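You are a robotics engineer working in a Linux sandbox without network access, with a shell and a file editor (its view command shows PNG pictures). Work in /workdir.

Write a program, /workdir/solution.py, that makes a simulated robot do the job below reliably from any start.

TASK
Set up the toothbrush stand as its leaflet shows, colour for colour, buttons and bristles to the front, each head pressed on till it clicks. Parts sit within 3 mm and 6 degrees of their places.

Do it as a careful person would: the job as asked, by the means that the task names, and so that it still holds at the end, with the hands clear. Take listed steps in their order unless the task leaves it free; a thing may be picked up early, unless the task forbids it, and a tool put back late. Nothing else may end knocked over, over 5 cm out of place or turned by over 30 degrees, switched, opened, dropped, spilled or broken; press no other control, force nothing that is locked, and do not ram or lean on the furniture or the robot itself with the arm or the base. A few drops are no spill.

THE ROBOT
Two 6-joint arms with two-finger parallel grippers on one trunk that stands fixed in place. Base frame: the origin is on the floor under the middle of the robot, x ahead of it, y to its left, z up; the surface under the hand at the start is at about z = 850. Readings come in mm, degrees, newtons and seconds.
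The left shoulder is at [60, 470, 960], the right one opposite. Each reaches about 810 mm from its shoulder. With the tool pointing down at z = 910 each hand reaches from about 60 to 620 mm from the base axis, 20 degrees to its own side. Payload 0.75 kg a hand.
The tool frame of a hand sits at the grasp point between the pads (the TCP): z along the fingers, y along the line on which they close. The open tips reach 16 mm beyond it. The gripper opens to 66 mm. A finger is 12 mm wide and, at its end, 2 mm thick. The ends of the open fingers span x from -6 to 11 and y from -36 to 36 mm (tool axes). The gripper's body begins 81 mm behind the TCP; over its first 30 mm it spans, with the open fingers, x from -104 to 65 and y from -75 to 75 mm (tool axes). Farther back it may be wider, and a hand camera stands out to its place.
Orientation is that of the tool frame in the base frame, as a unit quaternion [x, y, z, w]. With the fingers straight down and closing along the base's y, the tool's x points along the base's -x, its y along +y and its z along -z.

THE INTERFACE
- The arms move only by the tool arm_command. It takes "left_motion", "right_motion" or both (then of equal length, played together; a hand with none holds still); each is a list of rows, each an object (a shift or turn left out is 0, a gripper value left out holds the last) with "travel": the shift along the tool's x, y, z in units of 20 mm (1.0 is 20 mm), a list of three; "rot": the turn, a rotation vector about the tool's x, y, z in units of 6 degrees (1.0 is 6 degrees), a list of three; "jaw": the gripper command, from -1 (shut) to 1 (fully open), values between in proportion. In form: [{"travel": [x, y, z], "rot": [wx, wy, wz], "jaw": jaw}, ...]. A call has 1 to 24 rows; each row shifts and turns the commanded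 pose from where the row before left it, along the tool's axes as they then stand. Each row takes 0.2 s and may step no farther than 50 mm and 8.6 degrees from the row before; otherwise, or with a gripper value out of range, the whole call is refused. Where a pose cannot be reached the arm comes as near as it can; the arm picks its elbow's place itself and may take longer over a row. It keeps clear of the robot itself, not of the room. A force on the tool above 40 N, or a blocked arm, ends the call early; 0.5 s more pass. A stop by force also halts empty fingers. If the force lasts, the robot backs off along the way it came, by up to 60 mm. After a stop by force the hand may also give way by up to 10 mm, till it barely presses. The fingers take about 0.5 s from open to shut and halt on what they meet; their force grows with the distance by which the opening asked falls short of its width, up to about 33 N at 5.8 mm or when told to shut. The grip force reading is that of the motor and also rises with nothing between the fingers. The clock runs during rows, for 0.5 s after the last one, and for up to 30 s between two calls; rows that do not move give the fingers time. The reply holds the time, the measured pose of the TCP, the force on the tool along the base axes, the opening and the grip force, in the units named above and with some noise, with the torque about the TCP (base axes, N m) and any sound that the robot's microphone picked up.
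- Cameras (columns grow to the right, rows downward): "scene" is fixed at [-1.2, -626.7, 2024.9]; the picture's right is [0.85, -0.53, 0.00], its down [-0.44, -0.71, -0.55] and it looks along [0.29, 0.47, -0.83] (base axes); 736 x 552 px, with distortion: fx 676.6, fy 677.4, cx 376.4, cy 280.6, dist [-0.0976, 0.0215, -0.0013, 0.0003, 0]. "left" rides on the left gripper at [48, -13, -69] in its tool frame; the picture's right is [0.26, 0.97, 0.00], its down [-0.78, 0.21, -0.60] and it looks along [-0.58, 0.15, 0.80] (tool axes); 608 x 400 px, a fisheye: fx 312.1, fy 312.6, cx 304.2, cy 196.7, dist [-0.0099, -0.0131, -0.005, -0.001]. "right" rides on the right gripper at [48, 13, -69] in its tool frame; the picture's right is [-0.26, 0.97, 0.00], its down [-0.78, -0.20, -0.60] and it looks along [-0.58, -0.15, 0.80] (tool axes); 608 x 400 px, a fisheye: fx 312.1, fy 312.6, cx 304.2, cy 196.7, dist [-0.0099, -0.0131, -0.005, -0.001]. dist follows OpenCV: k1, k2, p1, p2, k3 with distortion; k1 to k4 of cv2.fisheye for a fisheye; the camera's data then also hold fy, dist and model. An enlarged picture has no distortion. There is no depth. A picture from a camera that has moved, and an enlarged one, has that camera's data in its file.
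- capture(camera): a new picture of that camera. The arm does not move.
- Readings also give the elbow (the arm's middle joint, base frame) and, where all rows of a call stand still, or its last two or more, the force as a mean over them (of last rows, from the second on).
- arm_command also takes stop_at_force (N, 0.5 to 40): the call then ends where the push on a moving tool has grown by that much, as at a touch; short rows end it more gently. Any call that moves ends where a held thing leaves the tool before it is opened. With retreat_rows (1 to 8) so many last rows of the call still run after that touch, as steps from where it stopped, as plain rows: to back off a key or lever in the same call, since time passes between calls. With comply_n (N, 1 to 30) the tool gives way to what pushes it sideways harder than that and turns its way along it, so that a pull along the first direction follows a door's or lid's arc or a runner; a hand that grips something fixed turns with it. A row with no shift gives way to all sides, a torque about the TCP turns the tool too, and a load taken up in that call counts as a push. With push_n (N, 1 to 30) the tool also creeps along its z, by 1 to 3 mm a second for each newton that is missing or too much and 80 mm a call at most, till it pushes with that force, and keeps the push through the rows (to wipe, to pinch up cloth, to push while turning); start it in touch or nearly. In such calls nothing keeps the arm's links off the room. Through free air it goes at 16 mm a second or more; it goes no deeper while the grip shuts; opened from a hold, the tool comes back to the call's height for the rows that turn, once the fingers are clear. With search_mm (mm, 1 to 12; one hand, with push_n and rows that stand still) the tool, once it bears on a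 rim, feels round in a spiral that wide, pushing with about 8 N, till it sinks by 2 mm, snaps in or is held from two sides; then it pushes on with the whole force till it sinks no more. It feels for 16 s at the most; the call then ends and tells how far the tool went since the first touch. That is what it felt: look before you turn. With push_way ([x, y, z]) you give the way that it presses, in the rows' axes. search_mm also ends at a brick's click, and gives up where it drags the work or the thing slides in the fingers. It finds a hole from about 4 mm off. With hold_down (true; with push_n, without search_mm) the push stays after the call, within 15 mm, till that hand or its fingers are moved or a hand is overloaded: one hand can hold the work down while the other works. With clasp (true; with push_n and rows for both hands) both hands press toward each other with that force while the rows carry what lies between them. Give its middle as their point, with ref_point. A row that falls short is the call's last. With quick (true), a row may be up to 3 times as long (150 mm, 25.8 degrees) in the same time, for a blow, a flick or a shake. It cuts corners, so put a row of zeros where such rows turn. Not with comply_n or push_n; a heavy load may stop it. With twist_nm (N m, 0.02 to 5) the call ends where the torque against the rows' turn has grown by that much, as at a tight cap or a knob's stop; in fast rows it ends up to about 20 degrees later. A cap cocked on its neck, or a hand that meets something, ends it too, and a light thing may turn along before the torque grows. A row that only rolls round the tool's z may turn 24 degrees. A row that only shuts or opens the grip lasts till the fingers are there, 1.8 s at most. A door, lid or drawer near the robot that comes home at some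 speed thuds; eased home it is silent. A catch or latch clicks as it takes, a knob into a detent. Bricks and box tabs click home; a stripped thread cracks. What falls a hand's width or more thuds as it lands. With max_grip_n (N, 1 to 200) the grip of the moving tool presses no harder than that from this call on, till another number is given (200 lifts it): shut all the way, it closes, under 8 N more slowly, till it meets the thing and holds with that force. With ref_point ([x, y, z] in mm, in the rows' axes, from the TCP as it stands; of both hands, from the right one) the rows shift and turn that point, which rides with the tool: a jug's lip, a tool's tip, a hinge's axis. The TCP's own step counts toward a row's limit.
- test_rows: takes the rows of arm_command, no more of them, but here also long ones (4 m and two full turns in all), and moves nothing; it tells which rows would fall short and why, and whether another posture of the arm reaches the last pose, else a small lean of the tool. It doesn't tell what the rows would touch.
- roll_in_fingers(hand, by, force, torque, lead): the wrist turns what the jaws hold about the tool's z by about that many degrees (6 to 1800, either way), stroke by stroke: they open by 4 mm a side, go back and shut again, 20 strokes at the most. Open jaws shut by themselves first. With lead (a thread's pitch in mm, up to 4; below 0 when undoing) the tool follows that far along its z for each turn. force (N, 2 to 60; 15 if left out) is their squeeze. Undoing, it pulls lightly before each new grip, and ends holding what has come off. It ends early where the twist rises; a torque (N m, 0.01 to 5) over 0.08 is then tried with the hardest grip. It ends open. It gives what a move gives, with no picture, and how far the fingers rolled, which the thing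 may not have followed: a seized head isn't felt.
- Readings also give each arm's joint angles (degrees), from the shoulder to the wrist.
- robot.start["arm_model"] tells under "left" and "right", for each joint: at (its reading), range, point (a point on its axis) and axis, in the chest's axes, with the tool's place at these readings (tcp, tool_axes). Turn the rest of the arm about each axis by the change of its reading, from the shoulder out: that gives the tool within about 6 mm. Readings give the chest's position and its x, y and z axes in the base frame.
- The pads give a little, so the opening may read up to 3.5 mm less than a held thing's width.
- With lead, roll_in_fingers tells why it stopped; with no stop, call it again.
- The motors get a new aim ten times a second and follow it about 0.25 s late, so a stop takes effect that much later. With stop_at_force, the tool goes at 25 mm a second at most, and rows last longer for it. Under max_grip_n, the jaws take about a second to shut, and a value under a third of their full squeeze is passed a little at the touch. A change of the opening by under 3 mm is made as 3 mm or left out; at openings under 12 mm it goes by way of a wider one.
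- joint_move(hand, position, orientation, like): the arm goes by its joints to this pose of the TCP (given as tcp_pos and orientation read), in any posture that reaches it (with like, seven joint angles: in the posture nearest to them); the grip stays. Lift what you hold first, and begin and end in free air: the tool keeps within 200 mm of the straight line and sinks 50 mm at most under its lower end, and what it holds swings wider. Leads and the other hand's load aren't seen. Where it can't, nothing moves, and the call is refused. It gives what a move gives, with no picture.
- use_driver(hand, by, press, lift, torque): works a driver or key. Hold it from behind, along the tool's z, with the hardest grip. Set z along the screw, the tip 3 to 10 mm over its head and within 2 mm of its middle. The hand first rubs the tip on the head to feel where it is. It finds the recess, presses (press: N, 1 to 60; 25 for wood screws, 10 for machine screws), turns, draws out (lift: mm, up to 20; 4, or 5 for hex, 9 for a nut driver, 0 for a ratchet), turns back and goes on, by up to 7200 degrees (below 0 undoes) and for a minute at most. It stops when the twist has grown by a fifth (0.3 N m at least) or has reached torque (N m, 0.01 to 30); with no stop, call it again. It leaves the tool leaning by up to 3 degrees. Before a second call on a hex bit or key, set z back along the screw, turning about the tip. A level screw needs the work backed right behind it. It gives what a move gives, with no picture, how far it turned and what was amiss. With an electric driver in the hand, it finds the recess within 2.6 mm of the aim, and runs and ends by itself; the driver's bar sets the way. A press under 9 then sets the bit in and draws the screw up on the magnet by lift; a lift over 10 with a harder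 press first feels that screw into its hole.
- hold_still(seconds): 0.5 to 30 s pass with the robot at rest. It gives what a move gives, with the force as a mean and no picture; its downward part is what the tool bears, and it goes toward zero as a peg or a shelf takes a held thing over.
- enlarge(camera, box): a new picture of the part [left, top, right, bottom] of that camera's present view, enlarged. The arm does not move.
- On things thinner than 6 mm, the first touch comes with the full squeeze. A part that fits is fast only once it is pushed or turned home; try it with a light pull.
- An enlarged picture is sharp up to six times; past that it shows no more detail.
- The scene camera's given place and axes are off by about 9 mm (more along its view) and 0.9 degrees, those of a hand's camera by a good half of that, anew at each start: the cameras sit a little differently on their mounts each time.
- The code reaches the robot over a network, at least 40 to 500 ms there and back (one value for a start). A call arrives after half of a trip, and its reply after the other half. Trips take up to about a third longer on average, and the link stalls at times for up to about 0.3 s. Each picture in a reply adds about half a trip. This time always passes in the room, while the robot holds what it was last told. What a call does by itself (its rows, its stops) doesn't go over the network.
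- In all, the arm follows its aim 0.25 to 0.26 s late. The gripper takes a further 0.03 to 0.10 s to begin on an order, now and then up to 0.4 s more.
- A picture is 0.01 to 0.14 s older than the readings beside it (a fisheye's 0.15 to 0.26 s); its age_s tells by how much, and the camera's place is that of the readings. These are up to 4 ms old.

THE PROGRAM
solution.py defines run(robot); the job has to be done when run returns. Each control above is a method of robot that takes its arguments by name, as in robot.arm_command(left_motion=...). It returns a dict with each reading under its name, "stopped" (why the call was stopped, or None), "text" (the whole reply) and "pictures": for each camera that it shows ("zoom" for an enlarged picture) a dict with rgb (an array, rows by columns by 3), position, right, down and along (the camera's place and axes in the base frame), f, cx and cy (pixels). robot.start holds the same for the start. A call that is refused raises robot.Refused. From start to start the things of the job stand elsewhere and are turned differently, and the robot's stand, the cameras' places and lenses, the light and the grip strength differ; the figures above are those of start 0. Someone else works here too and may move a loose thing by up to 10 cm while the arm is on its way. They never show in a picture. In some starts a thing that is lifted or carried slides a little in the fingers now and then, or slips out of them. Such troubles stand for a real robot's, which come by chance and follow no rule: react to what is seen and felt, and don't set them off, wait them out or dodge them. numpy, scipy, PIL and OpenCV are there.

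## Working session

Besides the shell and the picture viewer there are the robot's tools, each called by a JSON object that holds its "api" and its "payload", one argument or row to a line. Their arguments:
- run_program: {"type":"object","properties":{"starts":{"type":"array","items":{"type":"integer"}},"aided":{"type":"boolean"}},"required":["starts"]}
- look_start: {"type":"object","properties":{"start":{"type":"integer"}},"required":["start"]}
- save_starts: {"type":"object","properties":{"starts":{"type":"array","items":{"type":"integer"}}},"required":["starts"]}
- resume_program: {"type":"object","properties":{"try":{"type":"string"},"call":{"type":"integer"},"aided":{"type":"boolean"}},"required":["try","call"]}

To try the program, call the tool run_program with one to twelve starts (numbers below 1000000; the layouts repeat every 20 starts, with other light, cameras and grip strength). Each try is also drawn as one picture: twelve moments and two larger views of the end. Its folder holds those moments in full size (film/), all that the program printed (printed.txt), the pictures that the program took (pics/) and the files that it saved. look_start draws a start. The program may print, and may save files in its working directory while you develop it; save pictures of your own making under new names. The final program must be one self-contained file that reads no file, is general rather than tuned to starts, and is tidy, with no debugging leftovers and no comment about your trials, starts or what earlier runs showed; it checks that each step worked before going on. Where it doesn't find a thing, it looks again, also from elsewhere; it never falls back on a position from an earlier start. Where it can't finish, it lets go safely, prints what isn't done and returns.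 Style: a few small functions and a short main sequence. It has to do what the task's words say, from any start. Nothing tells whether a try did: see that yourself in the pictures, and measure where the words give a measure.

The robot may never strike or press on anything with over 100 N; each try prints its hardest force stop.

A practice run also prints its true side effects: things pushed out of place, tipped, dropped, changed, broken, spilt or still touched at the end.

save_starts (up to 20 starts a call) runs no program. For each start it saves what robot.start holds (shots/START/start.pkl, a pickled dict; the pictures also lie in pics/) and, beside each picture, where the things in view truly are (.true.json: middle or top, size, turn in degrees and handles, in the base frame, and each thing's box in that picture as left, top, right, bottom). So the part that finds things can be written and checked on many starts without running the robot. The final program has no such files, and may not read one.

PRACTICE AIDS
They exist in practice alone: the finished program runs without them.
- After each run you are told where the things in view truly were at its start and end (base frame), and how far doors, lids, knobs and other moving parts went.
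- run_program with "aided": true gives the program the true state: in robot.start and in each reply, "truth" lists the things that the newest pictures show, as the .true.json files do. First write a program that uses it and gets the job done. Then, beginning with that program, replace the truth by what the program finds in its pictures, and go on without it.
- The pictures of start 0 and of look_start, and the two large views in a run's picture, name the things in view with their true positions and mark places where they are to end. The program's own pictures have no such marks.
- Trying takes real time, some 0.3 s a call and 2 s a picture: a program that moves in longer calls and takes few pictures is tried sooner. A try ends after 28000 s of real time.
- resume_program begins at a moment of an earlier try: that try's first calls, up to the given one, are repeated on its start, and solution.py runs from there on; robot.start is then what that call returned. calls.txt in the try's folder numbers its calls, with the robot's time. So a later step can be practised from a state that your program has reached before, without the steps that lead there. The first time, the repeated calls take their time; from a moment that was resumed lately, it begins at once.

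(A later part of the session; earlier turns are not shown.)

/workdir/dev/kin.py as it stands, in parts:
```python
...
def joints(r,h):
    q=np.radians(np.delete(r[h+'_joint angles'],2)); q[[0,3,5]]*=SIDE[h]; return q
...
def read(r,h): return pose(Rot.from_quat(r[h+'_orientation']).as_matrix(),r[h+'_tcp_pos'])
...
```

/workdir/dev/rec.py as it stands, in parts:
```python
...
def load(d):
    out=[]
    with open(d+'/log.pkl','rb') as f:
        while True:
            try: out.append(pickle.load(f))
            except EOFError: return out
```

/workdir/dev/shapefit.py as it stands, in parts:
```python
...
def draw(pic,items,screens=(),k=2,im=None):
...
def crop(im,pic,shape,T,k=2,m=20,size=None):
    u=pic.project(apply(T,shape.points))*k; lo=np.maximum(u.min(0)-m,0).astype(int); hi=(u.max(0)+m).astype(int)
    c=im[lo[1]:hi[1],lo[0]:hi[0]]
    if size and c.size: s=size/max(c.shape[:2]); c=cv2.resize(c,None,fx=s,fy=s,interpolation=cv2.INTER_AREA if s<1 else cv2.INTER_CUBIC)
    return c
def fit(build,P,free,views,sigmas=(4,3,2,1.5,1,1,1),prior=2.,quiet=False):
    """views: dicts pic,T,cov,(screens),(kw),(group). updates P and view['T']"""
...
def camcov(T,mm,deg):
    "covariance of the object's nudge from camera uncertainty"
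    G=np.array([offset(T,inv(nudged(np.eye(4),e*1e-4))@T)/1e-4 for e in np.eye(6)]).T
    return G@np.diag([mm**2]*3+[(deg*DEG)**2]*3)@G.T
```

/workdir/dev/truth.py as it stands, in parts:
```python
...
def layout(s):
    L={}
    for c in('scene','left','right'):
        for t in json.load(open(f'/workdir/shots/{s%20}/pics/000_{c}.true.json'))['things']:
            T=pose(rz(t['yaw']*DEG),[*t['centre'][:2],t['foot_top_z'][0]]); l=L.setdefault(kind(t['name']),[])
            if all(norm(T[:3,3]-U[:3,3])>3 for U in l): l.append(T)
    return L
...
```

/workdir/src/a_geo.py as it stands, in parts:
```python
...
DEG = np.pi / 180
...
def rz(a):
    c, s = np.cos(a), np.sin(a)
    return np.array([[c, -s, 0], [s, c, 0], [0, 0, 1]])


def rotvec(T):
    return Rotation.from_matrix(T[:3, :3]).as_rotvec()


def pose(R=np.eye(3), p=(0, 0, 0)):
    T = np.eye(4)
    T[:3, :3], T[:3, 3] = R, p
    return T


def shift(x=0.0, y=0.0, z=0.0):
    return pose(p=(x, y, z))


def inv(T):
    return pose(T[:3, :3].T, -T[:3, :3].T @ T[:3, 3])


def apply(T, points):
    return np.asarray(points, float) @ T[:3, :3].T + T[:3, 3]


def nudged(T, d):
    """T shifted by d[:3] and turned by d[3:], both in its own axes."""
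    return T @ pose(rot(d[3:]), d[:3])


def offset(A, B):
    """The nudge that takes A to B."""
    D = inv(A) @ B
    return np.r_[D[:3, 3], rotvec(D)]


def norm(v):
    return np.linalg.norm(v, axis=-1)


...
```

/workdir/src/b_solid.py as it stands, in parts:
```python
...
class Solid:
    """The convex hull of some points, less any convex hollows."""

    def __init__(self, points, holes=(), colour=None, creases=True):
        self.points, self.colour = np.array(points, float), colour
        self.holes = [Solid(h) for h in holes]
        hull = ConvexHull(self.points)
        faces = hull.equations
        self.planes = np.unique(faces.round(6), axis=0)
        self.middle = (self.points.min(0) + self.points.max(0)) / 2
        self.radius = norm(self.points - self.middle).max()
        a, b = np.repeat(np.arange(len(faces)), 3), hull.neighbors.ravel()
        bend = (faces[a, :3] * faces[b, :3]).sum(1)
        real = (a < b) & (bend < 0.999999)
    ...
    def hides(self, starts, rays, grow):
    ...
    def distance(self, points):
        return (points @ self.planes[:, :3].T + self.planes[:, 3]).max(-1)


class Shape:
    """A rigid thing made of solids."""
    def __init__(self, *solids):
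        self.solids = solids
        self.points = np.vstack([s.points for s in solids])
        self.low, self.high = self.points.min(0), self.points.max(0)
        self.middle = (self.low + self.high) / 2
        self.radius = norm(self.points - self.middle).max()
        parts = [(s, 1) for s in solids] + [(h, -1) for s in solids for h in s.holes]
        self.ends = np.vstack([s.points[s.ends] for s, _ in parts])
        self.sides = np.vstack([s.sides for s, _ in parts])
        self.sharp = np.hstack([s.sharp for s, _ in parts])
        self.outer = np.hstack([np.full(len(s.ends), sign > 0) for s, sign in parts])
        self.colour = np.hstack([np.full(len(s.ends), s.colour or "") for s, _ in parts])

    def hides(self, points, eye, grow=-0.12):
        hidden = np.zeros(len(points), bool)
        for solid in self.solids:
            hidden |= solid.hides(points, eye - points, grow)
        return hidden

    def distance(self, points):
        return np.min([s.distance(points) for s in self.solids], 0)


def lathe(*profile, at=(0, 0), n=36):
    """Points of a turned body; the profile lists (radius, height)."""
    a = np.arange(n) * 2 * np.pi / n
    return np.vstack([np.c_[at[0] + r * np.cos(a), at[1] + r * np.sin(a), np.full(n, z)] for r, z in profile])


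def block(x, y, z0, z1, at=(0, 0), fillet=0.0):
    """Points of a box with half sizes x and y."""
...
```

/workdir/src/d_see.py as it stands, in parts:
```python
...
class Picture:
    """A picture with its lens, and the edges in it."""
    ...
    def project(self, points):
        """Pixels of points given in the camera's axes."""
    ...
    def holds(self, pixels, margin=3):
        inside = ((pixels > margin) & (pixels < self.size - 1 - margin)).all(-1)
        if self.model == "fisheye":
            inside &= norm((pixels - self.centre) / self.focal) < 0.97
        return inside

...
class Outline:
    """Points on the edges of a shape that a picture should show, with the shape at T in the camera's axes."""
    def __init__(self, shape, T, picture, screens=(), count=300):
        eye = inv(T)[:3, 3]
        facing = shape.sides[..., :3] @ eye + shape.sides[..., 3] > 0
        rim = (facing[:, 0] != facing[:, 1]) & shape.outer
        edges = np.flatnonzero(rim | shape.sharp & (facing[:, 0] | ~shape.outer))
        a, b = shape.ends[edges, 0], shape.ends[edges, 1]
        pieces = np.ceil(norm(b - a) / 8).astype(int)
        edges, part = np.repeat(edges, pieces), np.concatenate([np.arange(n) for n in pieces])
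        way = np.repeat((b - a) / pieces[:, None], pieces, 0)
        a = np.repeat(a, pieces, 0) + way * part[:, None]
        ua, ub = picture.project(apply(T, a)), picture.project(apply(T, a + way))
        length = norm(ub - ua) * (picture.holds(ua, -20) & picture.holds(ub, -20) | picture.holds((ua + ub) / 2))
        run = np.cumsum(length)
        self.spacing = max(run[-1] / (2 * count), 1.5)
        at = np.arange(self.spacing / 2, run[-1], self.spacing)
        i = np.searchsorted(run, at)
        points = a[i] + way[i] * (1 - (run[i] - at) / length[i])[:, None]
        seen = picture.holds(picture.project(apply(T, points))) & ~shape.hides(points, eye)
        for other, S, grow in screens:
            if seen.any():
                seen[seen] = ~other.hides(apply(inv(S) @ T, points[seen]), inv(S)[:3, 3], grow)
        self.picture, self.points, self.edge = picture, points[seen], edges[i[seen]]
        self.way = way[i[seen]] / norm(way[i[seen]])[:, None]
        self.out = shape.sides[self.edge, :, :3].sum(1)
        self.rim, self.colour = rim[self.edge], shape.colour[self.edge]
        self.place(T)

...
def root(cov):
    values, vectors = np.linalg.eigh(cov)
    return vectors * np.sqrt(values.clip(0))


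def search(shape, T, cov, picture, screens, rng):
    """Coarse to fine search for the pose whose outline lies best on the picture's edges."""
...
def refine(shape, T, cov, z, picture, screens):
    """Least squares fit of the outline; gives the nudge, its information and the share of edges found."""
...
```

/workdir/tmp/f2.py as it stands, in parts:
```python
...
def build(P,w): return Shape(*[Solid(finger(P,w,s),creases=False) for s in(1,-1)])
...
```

View /workdir/tmp/m1.png

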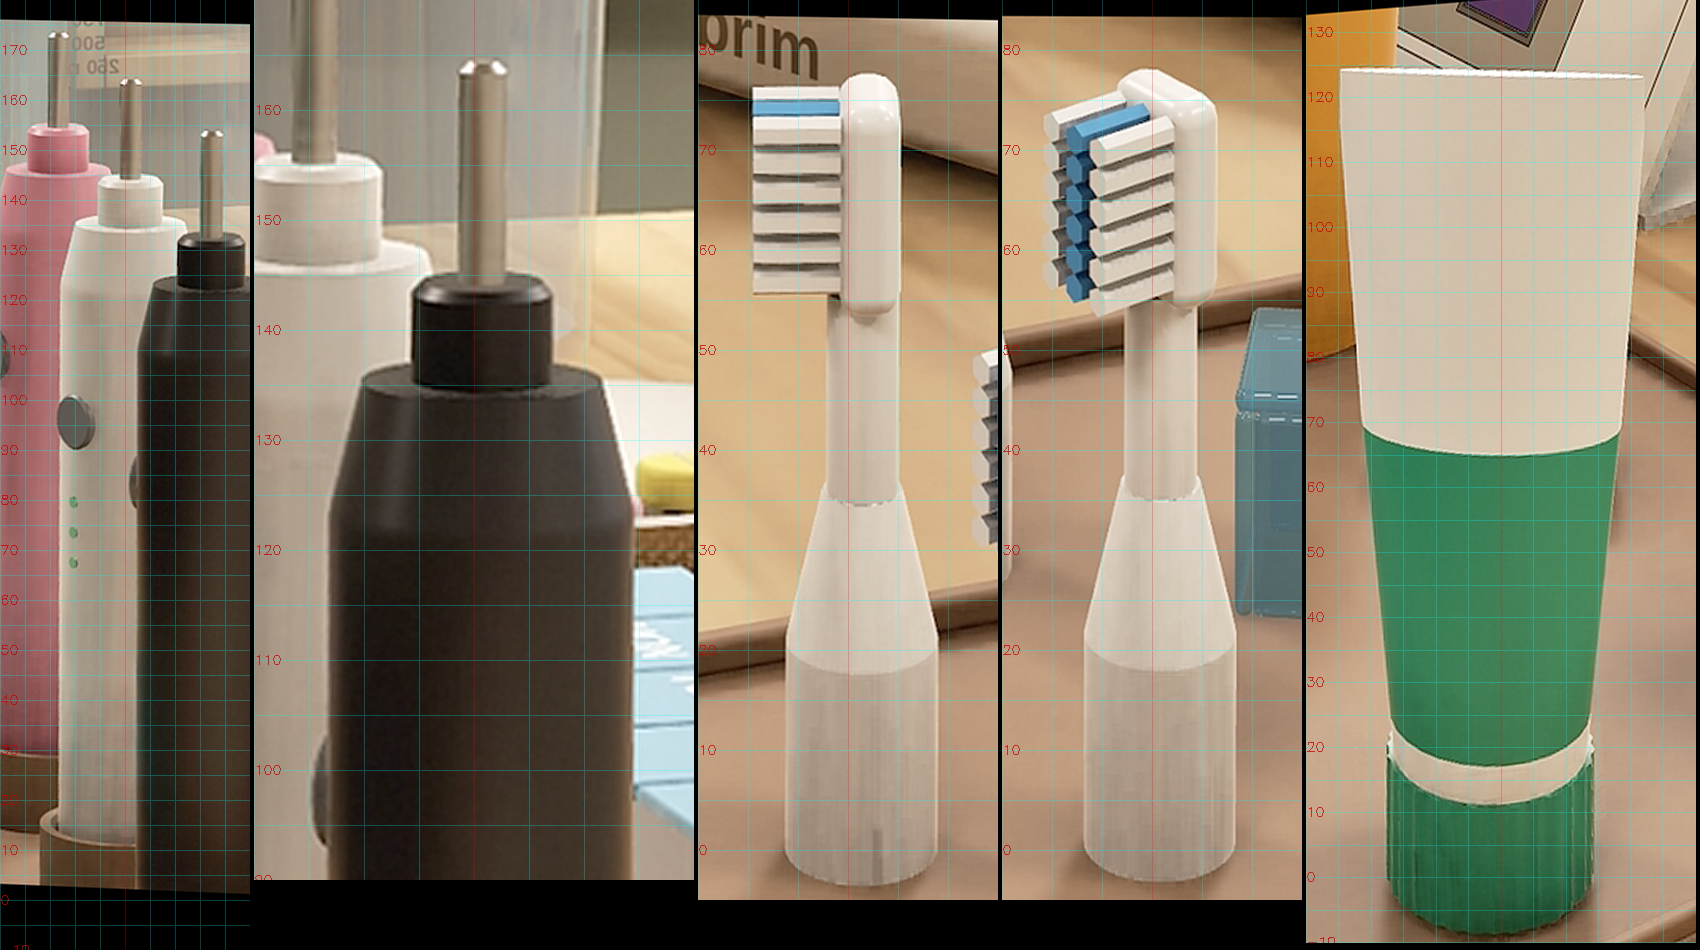

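```bash
cd /workdir; python3 - <<'E'
s=open('src/b_solid.py').read()
s=s.replace('''    """The convex hull of some points, less any convex hollows."""

    def __init__(self, points, holes=(), colour=None, creases=True):
        self.points, self.colour = np.array(points, float), colour
        self.holes = [Solid(h) for h in holes]''','''    """The convex hull of some points, less any convex hollows. One without a colour only blocks and hides."""

    def __init__(self, points, colour="", holes=(), creases=True):
        self.points, self.colour = np.array(points, float), colour
        self.holes = [Solid(h, colour) for h in holes]''')
s=s.replace('s.colour or ""','s.colour')
open('src/b_solid.py','w').write(s)
s=open('src/d_see.py').read()
s=s.replace('''edges = np.flatnonzero(rim | shape.sharp & (facing[:, 0] | ~shape.outer))''','''edges = np.flatnonzero((rim | shape.sharp & (facing[:, 0] | ~shape.outer)) & (shape.colour != ""))''')
open('src/d_see.py','w').write(s)
E
cat > dev/models.py <<'E'
"parametric part models for fitting"
from shapefit import *
def front(points): return points[:,[0,2,1]]*(1,-1,1)
def handle(P):
    g=type('g',(),P)
    return Shape(Solid(lathe((g.r,0),(g.r,g.z1),(g.r2,g.z2)),'c'),Solid(lathe((g.rn,g.z2),(g.rn,g.zn-g.cn),(g.rn-g.cn,g.zn)),'c',creases=False),
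      Solid(lathe((g.rs,g.zn),(g.rs,g.zs-g.cs),(g.rs-g.cs,g.zs),n=16),'s',creases=False),Solid(front(lathe((g.rb,12),(g.rb,g.yb),at=(0,g.zb),n=20)),'b',creases=False))
def ring(P):
    g=type('g',(),P); return Shape(Solid(lathe((g.r,0),(g.r,g.h)),'c',[lathe((g.ri,0),(g.ri,g.h))]))
def head(P):
    g=type('g',(),P)
    return Shape(Solid(lathe((g.r,0),(g.r,g.z1),(g.r2,g.z2)),'c',creases=False),Solid(lathe((g.rn,g.z2),(g.rn,g.z3+2),n=20),'c',creases=False),
      Solid(block(g.bx,g.by,g.z3,g.z4,(0,g.cy),g.F),'c',creases=False),Solid(block(g.tx,(g.ty-2)/2,g.t0,g.t1,(0,-(g.ty+2)/2)),'c',creases=False),
      Solid(block(g.sx,(g.ty-2)/2+.2,g.t0-.2,g.t1+.2,(0,-(g.ty+2)/2-.2)),'b',creases=False))
def cover(P):
    g=type('g',(),P); return Shape(Solid(block(g.x,g.y,0,g.h),'c'))
def cup(P):
    g=type('g',(),P); return Shape(Solid(lathe((g.r0,0),(g.r1,g.h),n=48),'c',[lathe((g.r0-g.t,3),(g.r1-g.t,g.h),n=48)]))
def tube(P):
    g=type('g',(),P); a=np.arange(36)*np.pi/18; el=lambda x,y,z:np.c_[x*np.cos(a),y*np.sin(a),0*a+z]
    return Shape(Solid(lathe((g.r,0),(g.r,g.z1)),'g',creases=False),Solid(np.vstack([el(g.r2,g.r2,g.z2),el(g.mx,g.my,g.z3)]),'g'),Solid(np.vstack([el(g.mx,g.my,g.z3),el(g.tx,g.ty,g.h)]),'w'),Solid(lathe((g.r2,g.z1),(g.r2,g.z2)),'w'))
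def floss(P):
    g=type('g',(),P); return Shape(Solid(block(g.x,g.y,0,g.h,fillet=g.F),'c',creases=False))
def bar(P):
    g=type('g',(),P); return Shape(Solid(block(g.x,g.y,0,g.h),'c',[lathe((g.r,0),(g.r,g.h),at=(x,0)) for x in(-g.d,0,g.d)]))
PAR=dict(handle=dict(r=13.8,z1=122,r2=11,z2=135.5,rn=6.4,zn=144,cn=.9,rs=2.1,zs=164.6,cs=.6,rb=5.2,yb=15,zb=97),ring=dict(r=11,ri=6.8,h=9),
 head=dict(r=7.6,z1=20,r2=4,z2=36,rn=3.6,z3=54,z4=76,bx=6,by=2.9,cy=.8,F=2.2,tx=5.3,ty=11,t0=56.3,t1=74.3,sx=1.6),cover=dict(x=10.4,y=10.4,h=24),cup=dict(r0=24,r1=28,h=80,t=2),
 tube=dict(r=15.8,z1=19,r2=15.3,z2=24,mx=19.7,my=10,z3=69,tx=23.4,ty=.8,h=124),floss=dict(x=21,y=9,h=48,F=5),bar=dict(x=95,y=22,h=18,r=15,d=65))
E
cat > tmp/p2.py <<'E'
import sys,pickle,glob,json; sys.path[:0]=['/workdir/tmp','/workdir/dev']
import models as M
from shapefit import *; from mont import mont; from truth import layout
def loadpic(f):
    d=json.load(open(f[:-4]+'.json')); d['rgb']=cv2.imread(f)[...,::-1].copy(); return Picture(d)
BASE=Shape(Solid(block(120,60,1.8,22,fillet=4.3),'c',creases=False),Solid(block(98.8,25.85,22,26.3,(0,27.9)),'g',[block(96.05,23.1,22,26.3,(0,27.9))]),*[Solid(lathe((3.95,22),(3.95,28.5),(3.15,29.3),at=(x,27.9),n=20),'g') for x in(-65,0,65)],
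  *[Solid(lathe((r+t,22),(r+t,z),at=at),'g',[lathe((r,22),(r,z),at=at)]) for r,t,z,at in((25,3,29.7,(-78,-28.9)),(16.6,3.2,37.5,(0,-30)))],Solid(block(24.75,12.75,22,33.4,(75,-30)),'g',[block(22.1,10.1,22,33.4,(75,-30))]))
rng=np.random.default_rng(0); L=layout(15); B=L['base'][0]; Z=lambda n:loadpic(f'runs/006_start15/pics/{n:03d}_zoom.png')
pic=Z(1); T=inv(pic.place)@B; cov=camcov(T,8,.7); z=search(BASE,T,cov,pic,(),rng); z=refine(BASE,T,cov,z,pic,())[0]; FIX=B@inv(nudged(T,root(cov)@z))@inv(pic.place)
cam=inv(FIX@pic.place); ims=[]
hs=[(M.handle(M.PAR['handle']),L[k][0]) for k in('black','white','pink')]
jobs=dict(handle=[(3,'white',0),(6,'black',0),(9,'black',0),(9,'pink',0),(9,'white',0)],ring=[(4,'blue',0),(4,'green',0),(7,'yellow',0),(7,'green',0),(11,'yellow',0),(11,'blue',0)],head=[(16,'head',0),(17,'head',1),(16,'head',1),(8,'head',1)],cover=[(5,'cover',0),(12,'cover',2)],cup=[(13,'cup',0)],tube=[(14,'tube',0)],floss=[(15,'floss',0),(14,'floss',0)],bar=[(2,'bar',0)])
fixed=dict(handle=['zs','cs','cn'],ring=[],head=['z4','sx'],cover=[],cup=['h'],tube=['h','ty'],floss=['h'],bar=['x','d'])
for k,js in jobs.items():
    V=[]; P=M.PAR[k]; build=getattr(M,k)
    for n,name,i in js:
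        pic=Z(n); W=L[name][i]@shift(y=dict(head=1.7,handle=.6).get(k,0)); C=inv(FIX@pic.place); T=C@W; cov=np.diag([1,1,.7,.002,.002,.01])**2
        sc=[(S,C@U,1) for S,U in hs if U is not L[name][i]] if k=='handle' else ()
        z=search(build(P),T,cov,pic,sc,rng); V.append(dict(pic=pic,T0=T,T=nudged(T,root(cov)@z),cov=cov,screens=sc,px=1.5))
    print(k,end=' '); fit(build,P,[p for p in P if p not in fixed[k]],V,prior=1)
    ims+=[crop(draw(v['pic'],[(v['S'],v['T'])],v['screens']),v['pic'],v['S'],v['T'],size=540) for v in V[:2 if k in('handle','head') else 1]]
cv2.imwrite('tmp/m1.png',np.vstack([np.pad(r,((0,0),(0,2000-r.shape[1]),(0,0))) for r in[np.hstack([np.pad(i,((0,541-i.shape[0]),(0,4),(0,0))) for i in g]) for g in(ims[:6],ims[6:])]]))
E
python3 tmp/p2.py
```

```text
handle r=13.84 z1=123.89(0.2) r2=10.96 z2=135.88 rn=6.42 zn=144.87 rs=2.16 rb=5.06 yb=14.40 zb=97.81 | found [0.94 0.94 0.95 0.95 0.98]
ring r=10.93 ri=6.74 h=8.64 | found [1.   1.   1.   1.   0.99 1.  ]
head r=7.66 z1=20.91 r2=4.04 z2=35.94 rn=3.66 z3=54.80 bx=6.13 by=3.13 cy=0.54 F=2.49 tx=4.74 ty=11.22 t0=57.11 t1=74.28 | found [0.87 0.89 0.85 0.79]
cover x=10.20 y=10.25 h=23.62 | found [0.67 0.69]
cup r0=23.45 r1=27.87 t=2.81 | found [0.86]
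tube r=16.02 z1=19.15 r2=15.42 z2=24.89 mx=20.13 my=10.14(0.3) z3=69.17 tx=24.37 | found [0.92]
floss x=20.84 y=9.00 F=4.87 | found [0.97 0.99]
bar y=21.86 h=17.39 r=14.31 | found [0.88]
```

View /workdir/tmp/m1.png

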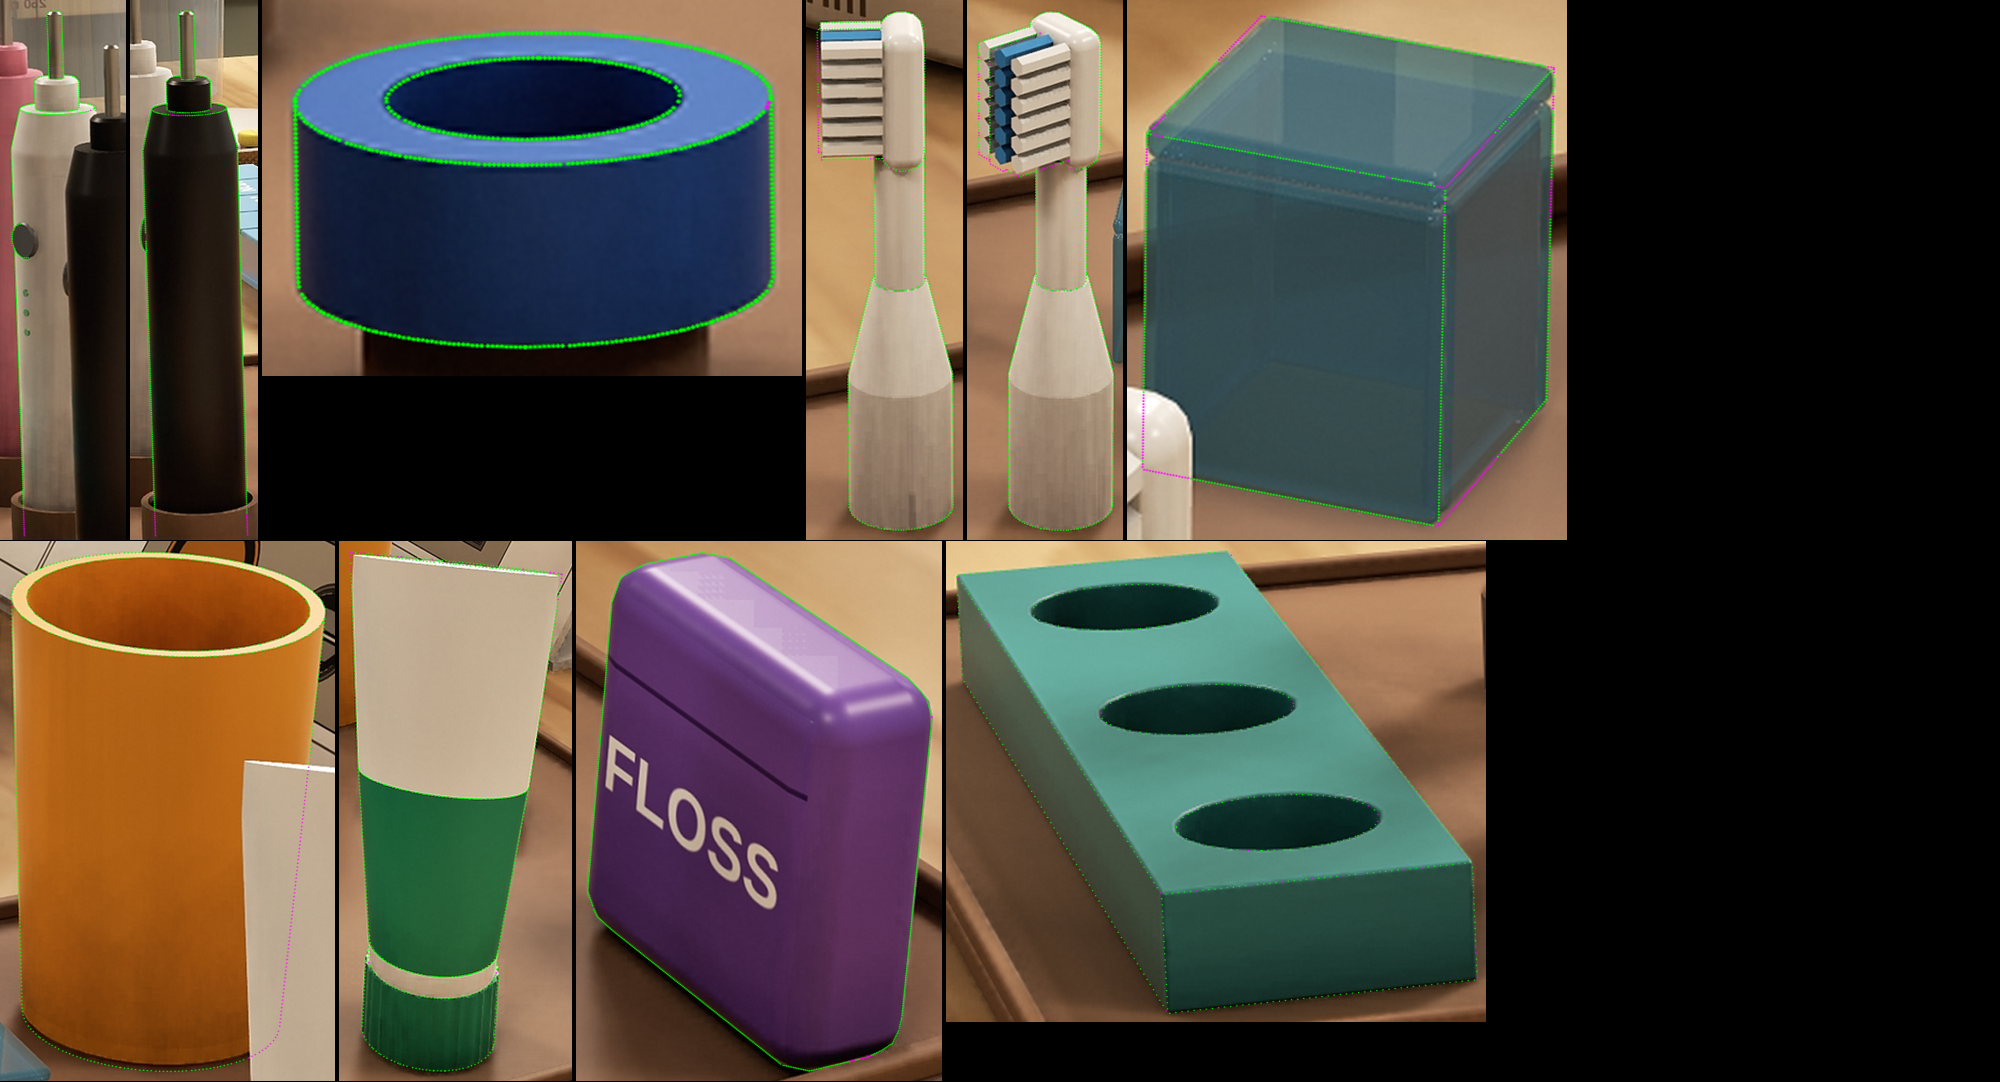

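```bash
cd /workdir; cat > src/c_parts.py <<'E'
from b_solid import *  # DEV

# ---------------------------------------------------------------- the kit (mm; z up from the foot, front towards -y)

def turned(colour, *profile, **options):
    return Solid(lathe(*profile, **options), colour, creases=False)


def sleeve(colour, inner, outer, z0, z1, at=(0, 0)):
    return Solid(lathe((outer, z0), (outer, z1), at=at), colour, [lathe((inner, z0), (inner, z1), at=at)])


def fence(x, y, wall, z1, at):
    return Solid(block(x + wall, y + wall, DECK, z1, at), "grey", [block(x, y, DECK, z1, at)])


def oval(x, y, z):
    return lathe((1, z)) * (x, y, 1)


def handle_shape(colour):
    button = lathe((5.1, 12), (5.1, 14.7), at=(0, 97.8), n=20)[:, [0, 2, 1]] * (1, -1, 1)
    return Shape(Solid(lathe((13.9, 0), (13.9, 123.5), (11, 136)), colour),
                 turned(colour, (6.45, 136), (6.45, 144.1), (5.55, 145)),
                 turned("steel", (2.15, 145), (2.15, 164.3), (1.55, 164.9), n=16),
                 Solid(button, "button", creases=False))


def finger(side, rear):
    """The end of a finger, or all of it, when the jaws are shut."""
    sections = [(16.5, -2.6, 7.2, 0, 1.6), (-30, -19.4, 16.1, 4.6, 22.5)]
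    if rear:
        sections = [(-27, -18.8, 16, 4, 21.7), (-45, -27, 27, 5.5, 26), (-55, -30, 28, 6, 26), (-78, -24, 21, 6, 26)]
    return np.array([(x, side * y, z) for z, x0, x1, y0, y1 in sections for x in (x0, x1) for y in (y0, y1)])


def jaws_shape(width):
    return Shape(*[Solid(finger(side, rear) + (0, side * width / 2, 0), "" if rear else "black", creases=False)
                   for side in (1, -1) for rear in (False, True)])


DECK = 22.0
ROW, CUP_AT, TUBE_AT, FLOSS_AT = (0, 27.9), (-78, -28.9), (0, -30), (75, -30)
BASE = Shape(Solid(block(120, 60, 1.8, DECK, fillet=4.3), "cream", creases=False),
             fence(96.05, 23.1, 2.75, 26.3, ROW), fence(22.1, 10.1, 2.65, 33.4, FLOSS_AT),
             sleeve("grey", 25, 28, DECK, 29.7, CUP_AT), sleeve("grey", 16.6, 19.8, DECK, 37.5, TUBE_AT),
             *[turned("grey", (3.95, DECK), (3.95, 28.5), (3.15, 29.3), at=(x, ROW[1]), n=20) for x in (-65, 0, 65)])
BAR = Shape(Solid(block(95, 22, 0, 18), "teal", [lathe((14.45, 0), (14.45, 18), at=(x, 0)) for x in (-65, 0, 65)]))
HEAD = Shape(turned("white", (7.65, 0), (7.65, 20.9), (4.05, 36)), turned("white", (3.65, 36), (3.65, 57), n=20),
             Solid(block(6.1, 3.1, 54.8, 76, (0, 0.55), 2.5), "white", creases=False),
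             Solid(block(4.8, 4.5, 57.1, 74.3, (0, -6.5)), "white", creases=False),
             Solid(block(1.6, 4.6, 56.9, 74.5, (0, -6.6)), "bristle", creases=False))
COVER = Shape(Solid(block(10.3, 10.3, 0, 23.7), "slate", creases=False))
CUP = Shape(Solid(lathe((24, 0), (28, 80), n=48), "orange", [lathe((21.3, 3), (25.2, 80), n=48)]))
TUBE = Shape(turned("mint", (16, 0), (16, 19.1)), Solid(oval(15.4, 15.4, 19.1).tolist() + oval(15.4, 15.4, 24.9).tolist(), "white"),
             Solid(np.vstack([oval(15.4, 15.4, 24.9), oval(19.7, 9.8, 69.2)]), "mint"),
             Solid(np.vstack([oval(19.7, 9.8, 69.2), oval(23.6, 0.8, 124)]), "white"))
FLOSS = Shape(Solid(block(20.9, 9, 0, 48, fillet=4.9), "purple", creases=False))
E
cat > dev/data.py <<'E'
"survey data with calibrated cameras"
import sys,pickle,glob,json; sys.path[:0]=['/workdir/dev','/workdir/src']
from shapefit import *; from c_parts import *; from truth import layout; from mont import mont
SHAPES=dict(base=BASE,bar=BAR,head=HEAD,cover=COVER,cup=CUP,tube=TUBE,floss=FLOSS,**{k:handle_shape(k) for k in('white','black','pink')},**{k:Shape(sleeve(k,6.75,11,0,8.8)) for k in('blue','green','yellow')})
def survey(s): return pickle.load(open(glob.glob(f'/workdir/runs/01[34]_start{s}/D.pkl')[0],'rb'))
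def things(s):
    L=layout(s); out=[]
    if s==0: L['blue']=[pose(p=(464,200,861))]
    if s==8: L['yellow']=[pose(p=(516,366,861))]
    for k,l in L.items():
        for T in l: out.append((k,T@shift(y=dict(head=1.7,white=.4,black=.4,pink=.4).get(k,0))))
    hs=sorted([T for k,T in out if k=='head'],key=lambda T:-T[1,3])
    if len(hs)==2: out.append(('head',pose(hs[1][:3,:3]@rz(25*DEG),2*hs[1][:3,3]-hs[0][:3,3])))
    return out
def loadpic(f):
    d=json.load(open(f[:-4]+'.json')); d['rgb']=cv2.imread(f)[...,::-1].copy(); return Picture(d)
E
cat > tmp/c1.py <<'E'
import sys; sys.path[:0]=['/workdir/dev']
from data import *; import kin
rng=np.random.default_rng(0); S={}; CAM={}; J=jaws_shape(66.1)
for s in range(20):
    th=things(s); B=dict(th)['base']
    for n,(h,q,r,p) in enumerate(survey(s)[:-1]):
        pic=Picture(p); T=inv(pic.place)@B; cov=camcov(T,9,2.5); tool=inv(pic.place)@kin.read(r,h); sc=[(J,tool,5)]
        if not pic.holds(pic.project(apply(T,BASE.points))).mean()>.8: continue
        z=search(BASE,T,cov,pic,sc,rng); res=refine(BASE,T,cov,z,pic,sc)
        if not res or res[2]<.7 or len(res[3].points)<250: continue
        C=nudged(T,root(cov)@res[0])@inv(B); CAM[s,n]=inv(C)
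        for k,W in th:
            sh=SHAPES[k]; T=C@W; eye=inv(T)[:3,3]
            if norm(eye)>520: continue
            o=Outline(sh,T,pic,sc+[(SHAPES[k2],C@U,3) for k2,U in th if U is not W and k2!='base'])
            if len(o.points)<20: continue
            cv=camcov(T,1.5,.3); z=search(sh,T,cv,pic,sc,rng); T=nudged(T,root(cv)@z)
            for so in sh.solids:
                w=rng.dirichlet(np.ones(len(so.points))*min(1,4/len(so.points)),300); P=w@so.points; P=P[so.distance(P)<-1.5]
                if not len(P): continue
                ok=pic.holds(pic.project(apply(T,P)))
                for o2 in sh.solids:
                    if o2 is not so and not(k=='base' and so.colour=='grey' and o2.colour=='cream'): ok&=~o2.hides(P,eye-P,1)
                for ho in so.holes: ok&=ho.distance(P)>1.2
                for S2,U,g in sc+[(SHAPES[k2],C@U,3) for k2,U in th if U is not W and k2!='base']: ok&=~S2.hides(apply(inv(U)@T,P),inv(U)[:3,3],g)
                if k in('white','black','pink'): ok&=P[:,2]>22
                u=pic.project(apply(T,P[ok]))[:40].round().astype(int); S.setdefault((so.colour,k),[]).extend(np.c_[pic.rgb[u[:,1],u[:,0]],np.full(len(u),2*s+(h=='left'))])
        for name,P in(('wood',np.c_[rng.uniform(-60,60,60),rng.choice([-1,1],60)*rng.uniform(66,75,60),np.zeros(60)]@B[:3,:3].T+B[:3,3]),('tray',dict(th)['green'][:3,3]+np.c_[rng.uniform(20,35,60),rng.uniform(-80,80,60),np.full(60,-6)])):
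            ok=pic.holds(pic.project(apply(C,P)))
            for S2,U,g in sc+[(SHAPES[k2],C@U,3) for k2,U in th]: ok&=~S2.hides(apply(inv(U)@C,P),inv(U)[:3,3],g)
            u=pic.project(apply(C,P[ok])).round().astype(int); S.setdefault((name,name),[]).extend(np.c_[pic.rgb[u[:,1],u[:,0]],np.full(len(u),2*s+(h=='left'))])
pickle.dump((S,CAM),open('tmp/colours.pkl','wb')); print(len(CAM),{k:len(v) for k,v in S.items()})
E
time python3 tmp/c1.py
cat > tmp/c2.py <<'E'
import sys; sys.path[:0]=['/workdir/dev']
from data import *
S,CAM=pickle.load(open('tmp/colours.pkl','rb'))
im=np.full((800,1600,3),128,np.uint8)
for (c,k),v in S.items():
    v=np.array(v)
    if len(v)==0: continue
    t=np.log(v[:,:3]+30.)@np.array([[0.3, 0.9, -0.45], [0.5, -0.9, -0.45], [0.2, 0, 0.9]])
    print(c,k,np.median(t,0),(np.percentile(t,84,0)-np.percentile(t,16,0))/2,'between',np.std([np.median(t[v[:,3]==i],0) for i in set(v[:,3]) if (v[:,3]==i).sum()>10],0))
    for a,x in list(zip(t,v))[::3]:
        col=tuple(int(q) for q in x[2::-1]); cv2.circle(im,(int(400+a[1]*300),int(400-a[2]*350)),1,col,-1); cv2.circle(im,(int(1200+a[2]*300),int(400-(a[0]-4.7)*350)),1,col,-1)
cv2.imwrite('tmp/m1.png',im)
E
python3 tmp/c2.py 2>/dev/null
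```

```text
Traceback (most recent call last):
  File "/workdir/tmp/c1.py", line 7, in <module>
    pic=Picture(p); T=inv(pic.place)@B; cov=camcov(T,9,2.5); tool=inv(pic.place)@kin.read(r,h); sc=[(J,tool,5)]
                                                                                 ~~~~~~~~^^^^^
  File "/workdir/dev/kin.py", line 33, in read
    def read(r,h): return pose(Rot.from_quat(r[h+'_orientation']).as_matrix(),r[h+'_tcp_pos'])
                                             ~^^^^^^^^^^^^^^^^^^
KeyError: 'left_orientation'

real	0m0.496s
user	0m0.506s
sys	0m0.085s
```

View /workdir/tmp/m1.png

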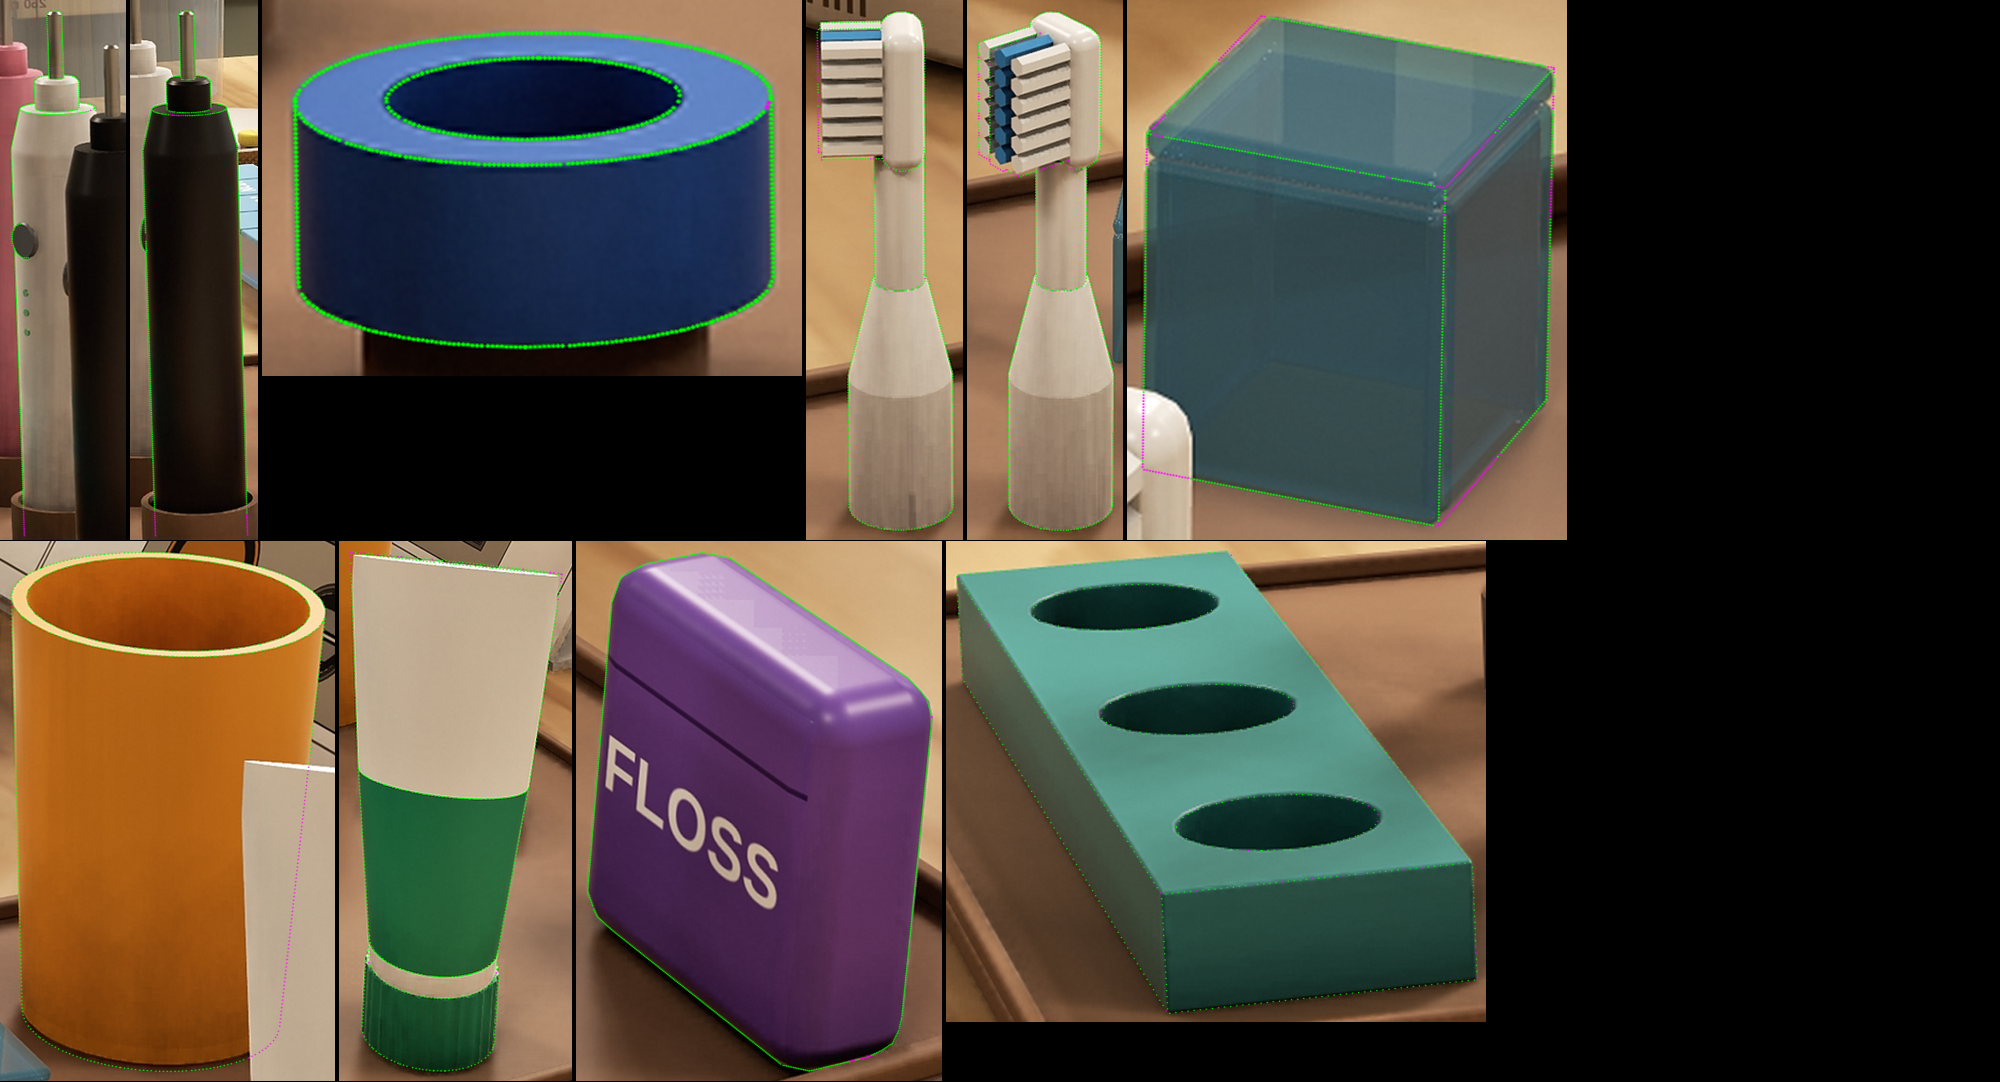

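```bash
cd /workdir; python3 - <<'E'
import sys; sys.path[:0]=['/workdir/dev']
from data import *; import kin
np.set_printoptions(precision=4)
print(survey(3)[0][2].keys())
for s in(10,19,4):
  D=pickle.load(open(f'runs/009_start{s}/D.pkl','rb'))
  for h in('left','right'):
    M=[inv(kin.read(r,h))@Picture(p).place for a,q,r,p in D if a==h]; M0=nudged(M[0],np.mean([offset(M[0],m) for m in M],0))
    E=np.array([offset(kin.fk(h,kin.joints(r,h)),kin.read(r,h))[:3] for a,q,r,p in D if a==h]); W=np.array([kin.read(r,h)[:3,3]-kin.fk(h,kin.joints(r,h))[:3,3] for a,q,r,p in D if a==h])
    print(s,h,M0[:3,3].round(2),rotvec(M0),E.mean(0).round(2),W.mean(0).round(2),W.std(0).round(2))
E
```

```text
dict_keys(['stopped', 'text', 'taken'])
10 left [ 47.98 -12.35 -69.65] [-0.5431 -0.4183  1.2657] [-0.07  0.01 -0.03] [ 0.01 -0.04  0.02] [0.2  0.14 0.31]
10 right [ 48.05  12.81 -69.13] [-0.4487 -0.5824  1.7607] [-0.08 -0.12 -0.02] [0.   0.07 0.03] [0.19 0.22 0.31]
19 left [ 48.01 -12.99 -69.7 ] [-0.5448 -0.4183  1.2643] [-0.1  -0.01 -0.04] [ 0.   -0.07  0.03] [0.21 0.25 0.21]
19 right [ 47.8   12.24 -68.72] [-0.4483 -0.5835  1.7576] [-0.02  0.05 -0.2 ] [-0.02 -0.04  0.17] [0.21 0.18 0.24]
4 left [ 47.67 -12.95 -69.42] [-0.5435 -0.4187  1.2642] [-0.   -0.04 -0.1 ] [-0.1  -0.06  0.1 ] [0.2  0.23 0.28]
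4 right [ 47.63  12.38 -68.47] [-0.4483 -0.5825  1.7587] [-0.07 -0.06 -0.13] [0.   0.03 0.15] [0.21 0.22 0.22]
```

```bash
cd /workdir; cat >> dev/data.py <<'E'
MOUNT=dict(left=pose(rot([-.544,-.4184,1.265]),[47.9,-12.8,-69.5]),right=pose(rot([-.4484,-.5828,1.759]),[47.8,12.5,-68.8]))
E
sed -i 's/tool=inv(pic.place)@kin.read(r,h)/tool=inv(MOUNT[h])/' tmp/c1.py; time python3 tmp/c1.py; python3 tmp/c2.py 2>/dev/null
```

```text
143 {('teal', 'bar'): 2266, ('white', 'white'): 3675, ('steel', 'white'): 1600, ('black', 'black'): 4094, ('steel', 'black'): 1765, ('yellow', 'yellow'): 339, ('pink', 'pink'): 2972, ('steel', 'pink'): 1267, ('wood', 'wood'): 4163, ('tray', 'tray'): 5161, ('cream', 'base'): 3663, ('grey', 'base'): 8245, ('green', 'green'): 423, ('blue', 'blue'): 490, ('slate', 'cover'): 5560, ('orange', 'cup'): 4, ('mint', 'tube'): 1926, ('white', 'tube'): 2011, ('purple', 'floss'): 1920, ('white', 'head'): 12685, ('bristle', 'head'): 0}
teal bar [ 4.95 -0.49  0.2 ] [0.15 0.05 0.04] between [0.11 0.03 0.04]
white white [ 5.42  0.04 -0.07] [0.13 0.03 0.04] between [0.12 0.03 0.04]
steel white [ 4.99  0.08 -0.16] [0.26 0.07 0.1 ] between [0.16 0.05 0.07]
black black [ 4.    0.08 -0.11] [0.22 0.06 0.08] between [0.14 0.03 0.04]
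steel black [ 4.74  0.11 -0.22] [0.32 0.07 0.12] between [0.16 0.05 0.08]
yellow yellow [ 5.25  0.13 -0.76] [0.16 0.03 0.11] between [0.1  0.02 0.07]
pink pink [ 5.18  0.34 -0.12] [0.16 0.07 0.05] between [0.11 0.05 0.04]
steel pink [ 4.91  0.17 -0.18] [0.26 0.08 0.08] between [0.18 0.03 0.05]
wood wood [ 4.93  0.22 -0.42] [0.18 0.04 0.05] between [0.12 0.03 0.04]
tray tray [ 4.99  0.22 -0.33] [0.13 0.03 0.04] between [0.11 0.03 0.04]
cream base [ 5.34  0.05 -0.12] [0.12 0.02 0.04] between [0.08 0.02 0.03]
grey base [ 5.04  0.08 -0.15] [0.18 0.02 0.04] between [0.13 0.03 0.04]
green green [ 4.85 -0.4  -0.3 ] [0.21 0.09 0.05] between [0.11 0.05 0.03]
blue blue [ 4.69 -0.26  0.49] [0.24 0.09 0.09] between [0.14 0.04 0.05]
slate cover [ 5.   -0.25  0.18] [0.15 0.05 0.05] between [0.14 0.03 0.04]
orange cup [ 4.9   0.35 -0.95] [0.13 0.04 0.02] between nan
mint tube [ 4.65 -0.6  -0.  ] [0.19 0.16 0.08] between [0.15 0.09 0.06]
white tube [ 5.43  0.04 -0.09] [0.09 0.02 0.04] between [0.13 0.03 0.03]
purple floss [4.88 0.3  0.3 ] [0.27 0.05 0.06] between [0.19 0.03 0.04]
white head [ 5.35  0.05 -0.1 ] [0.17 0.03 0.05] between [0.11 0.03 0.04]
real	0m40.580s
user	1m19.687s
sys	0m0.367s
```

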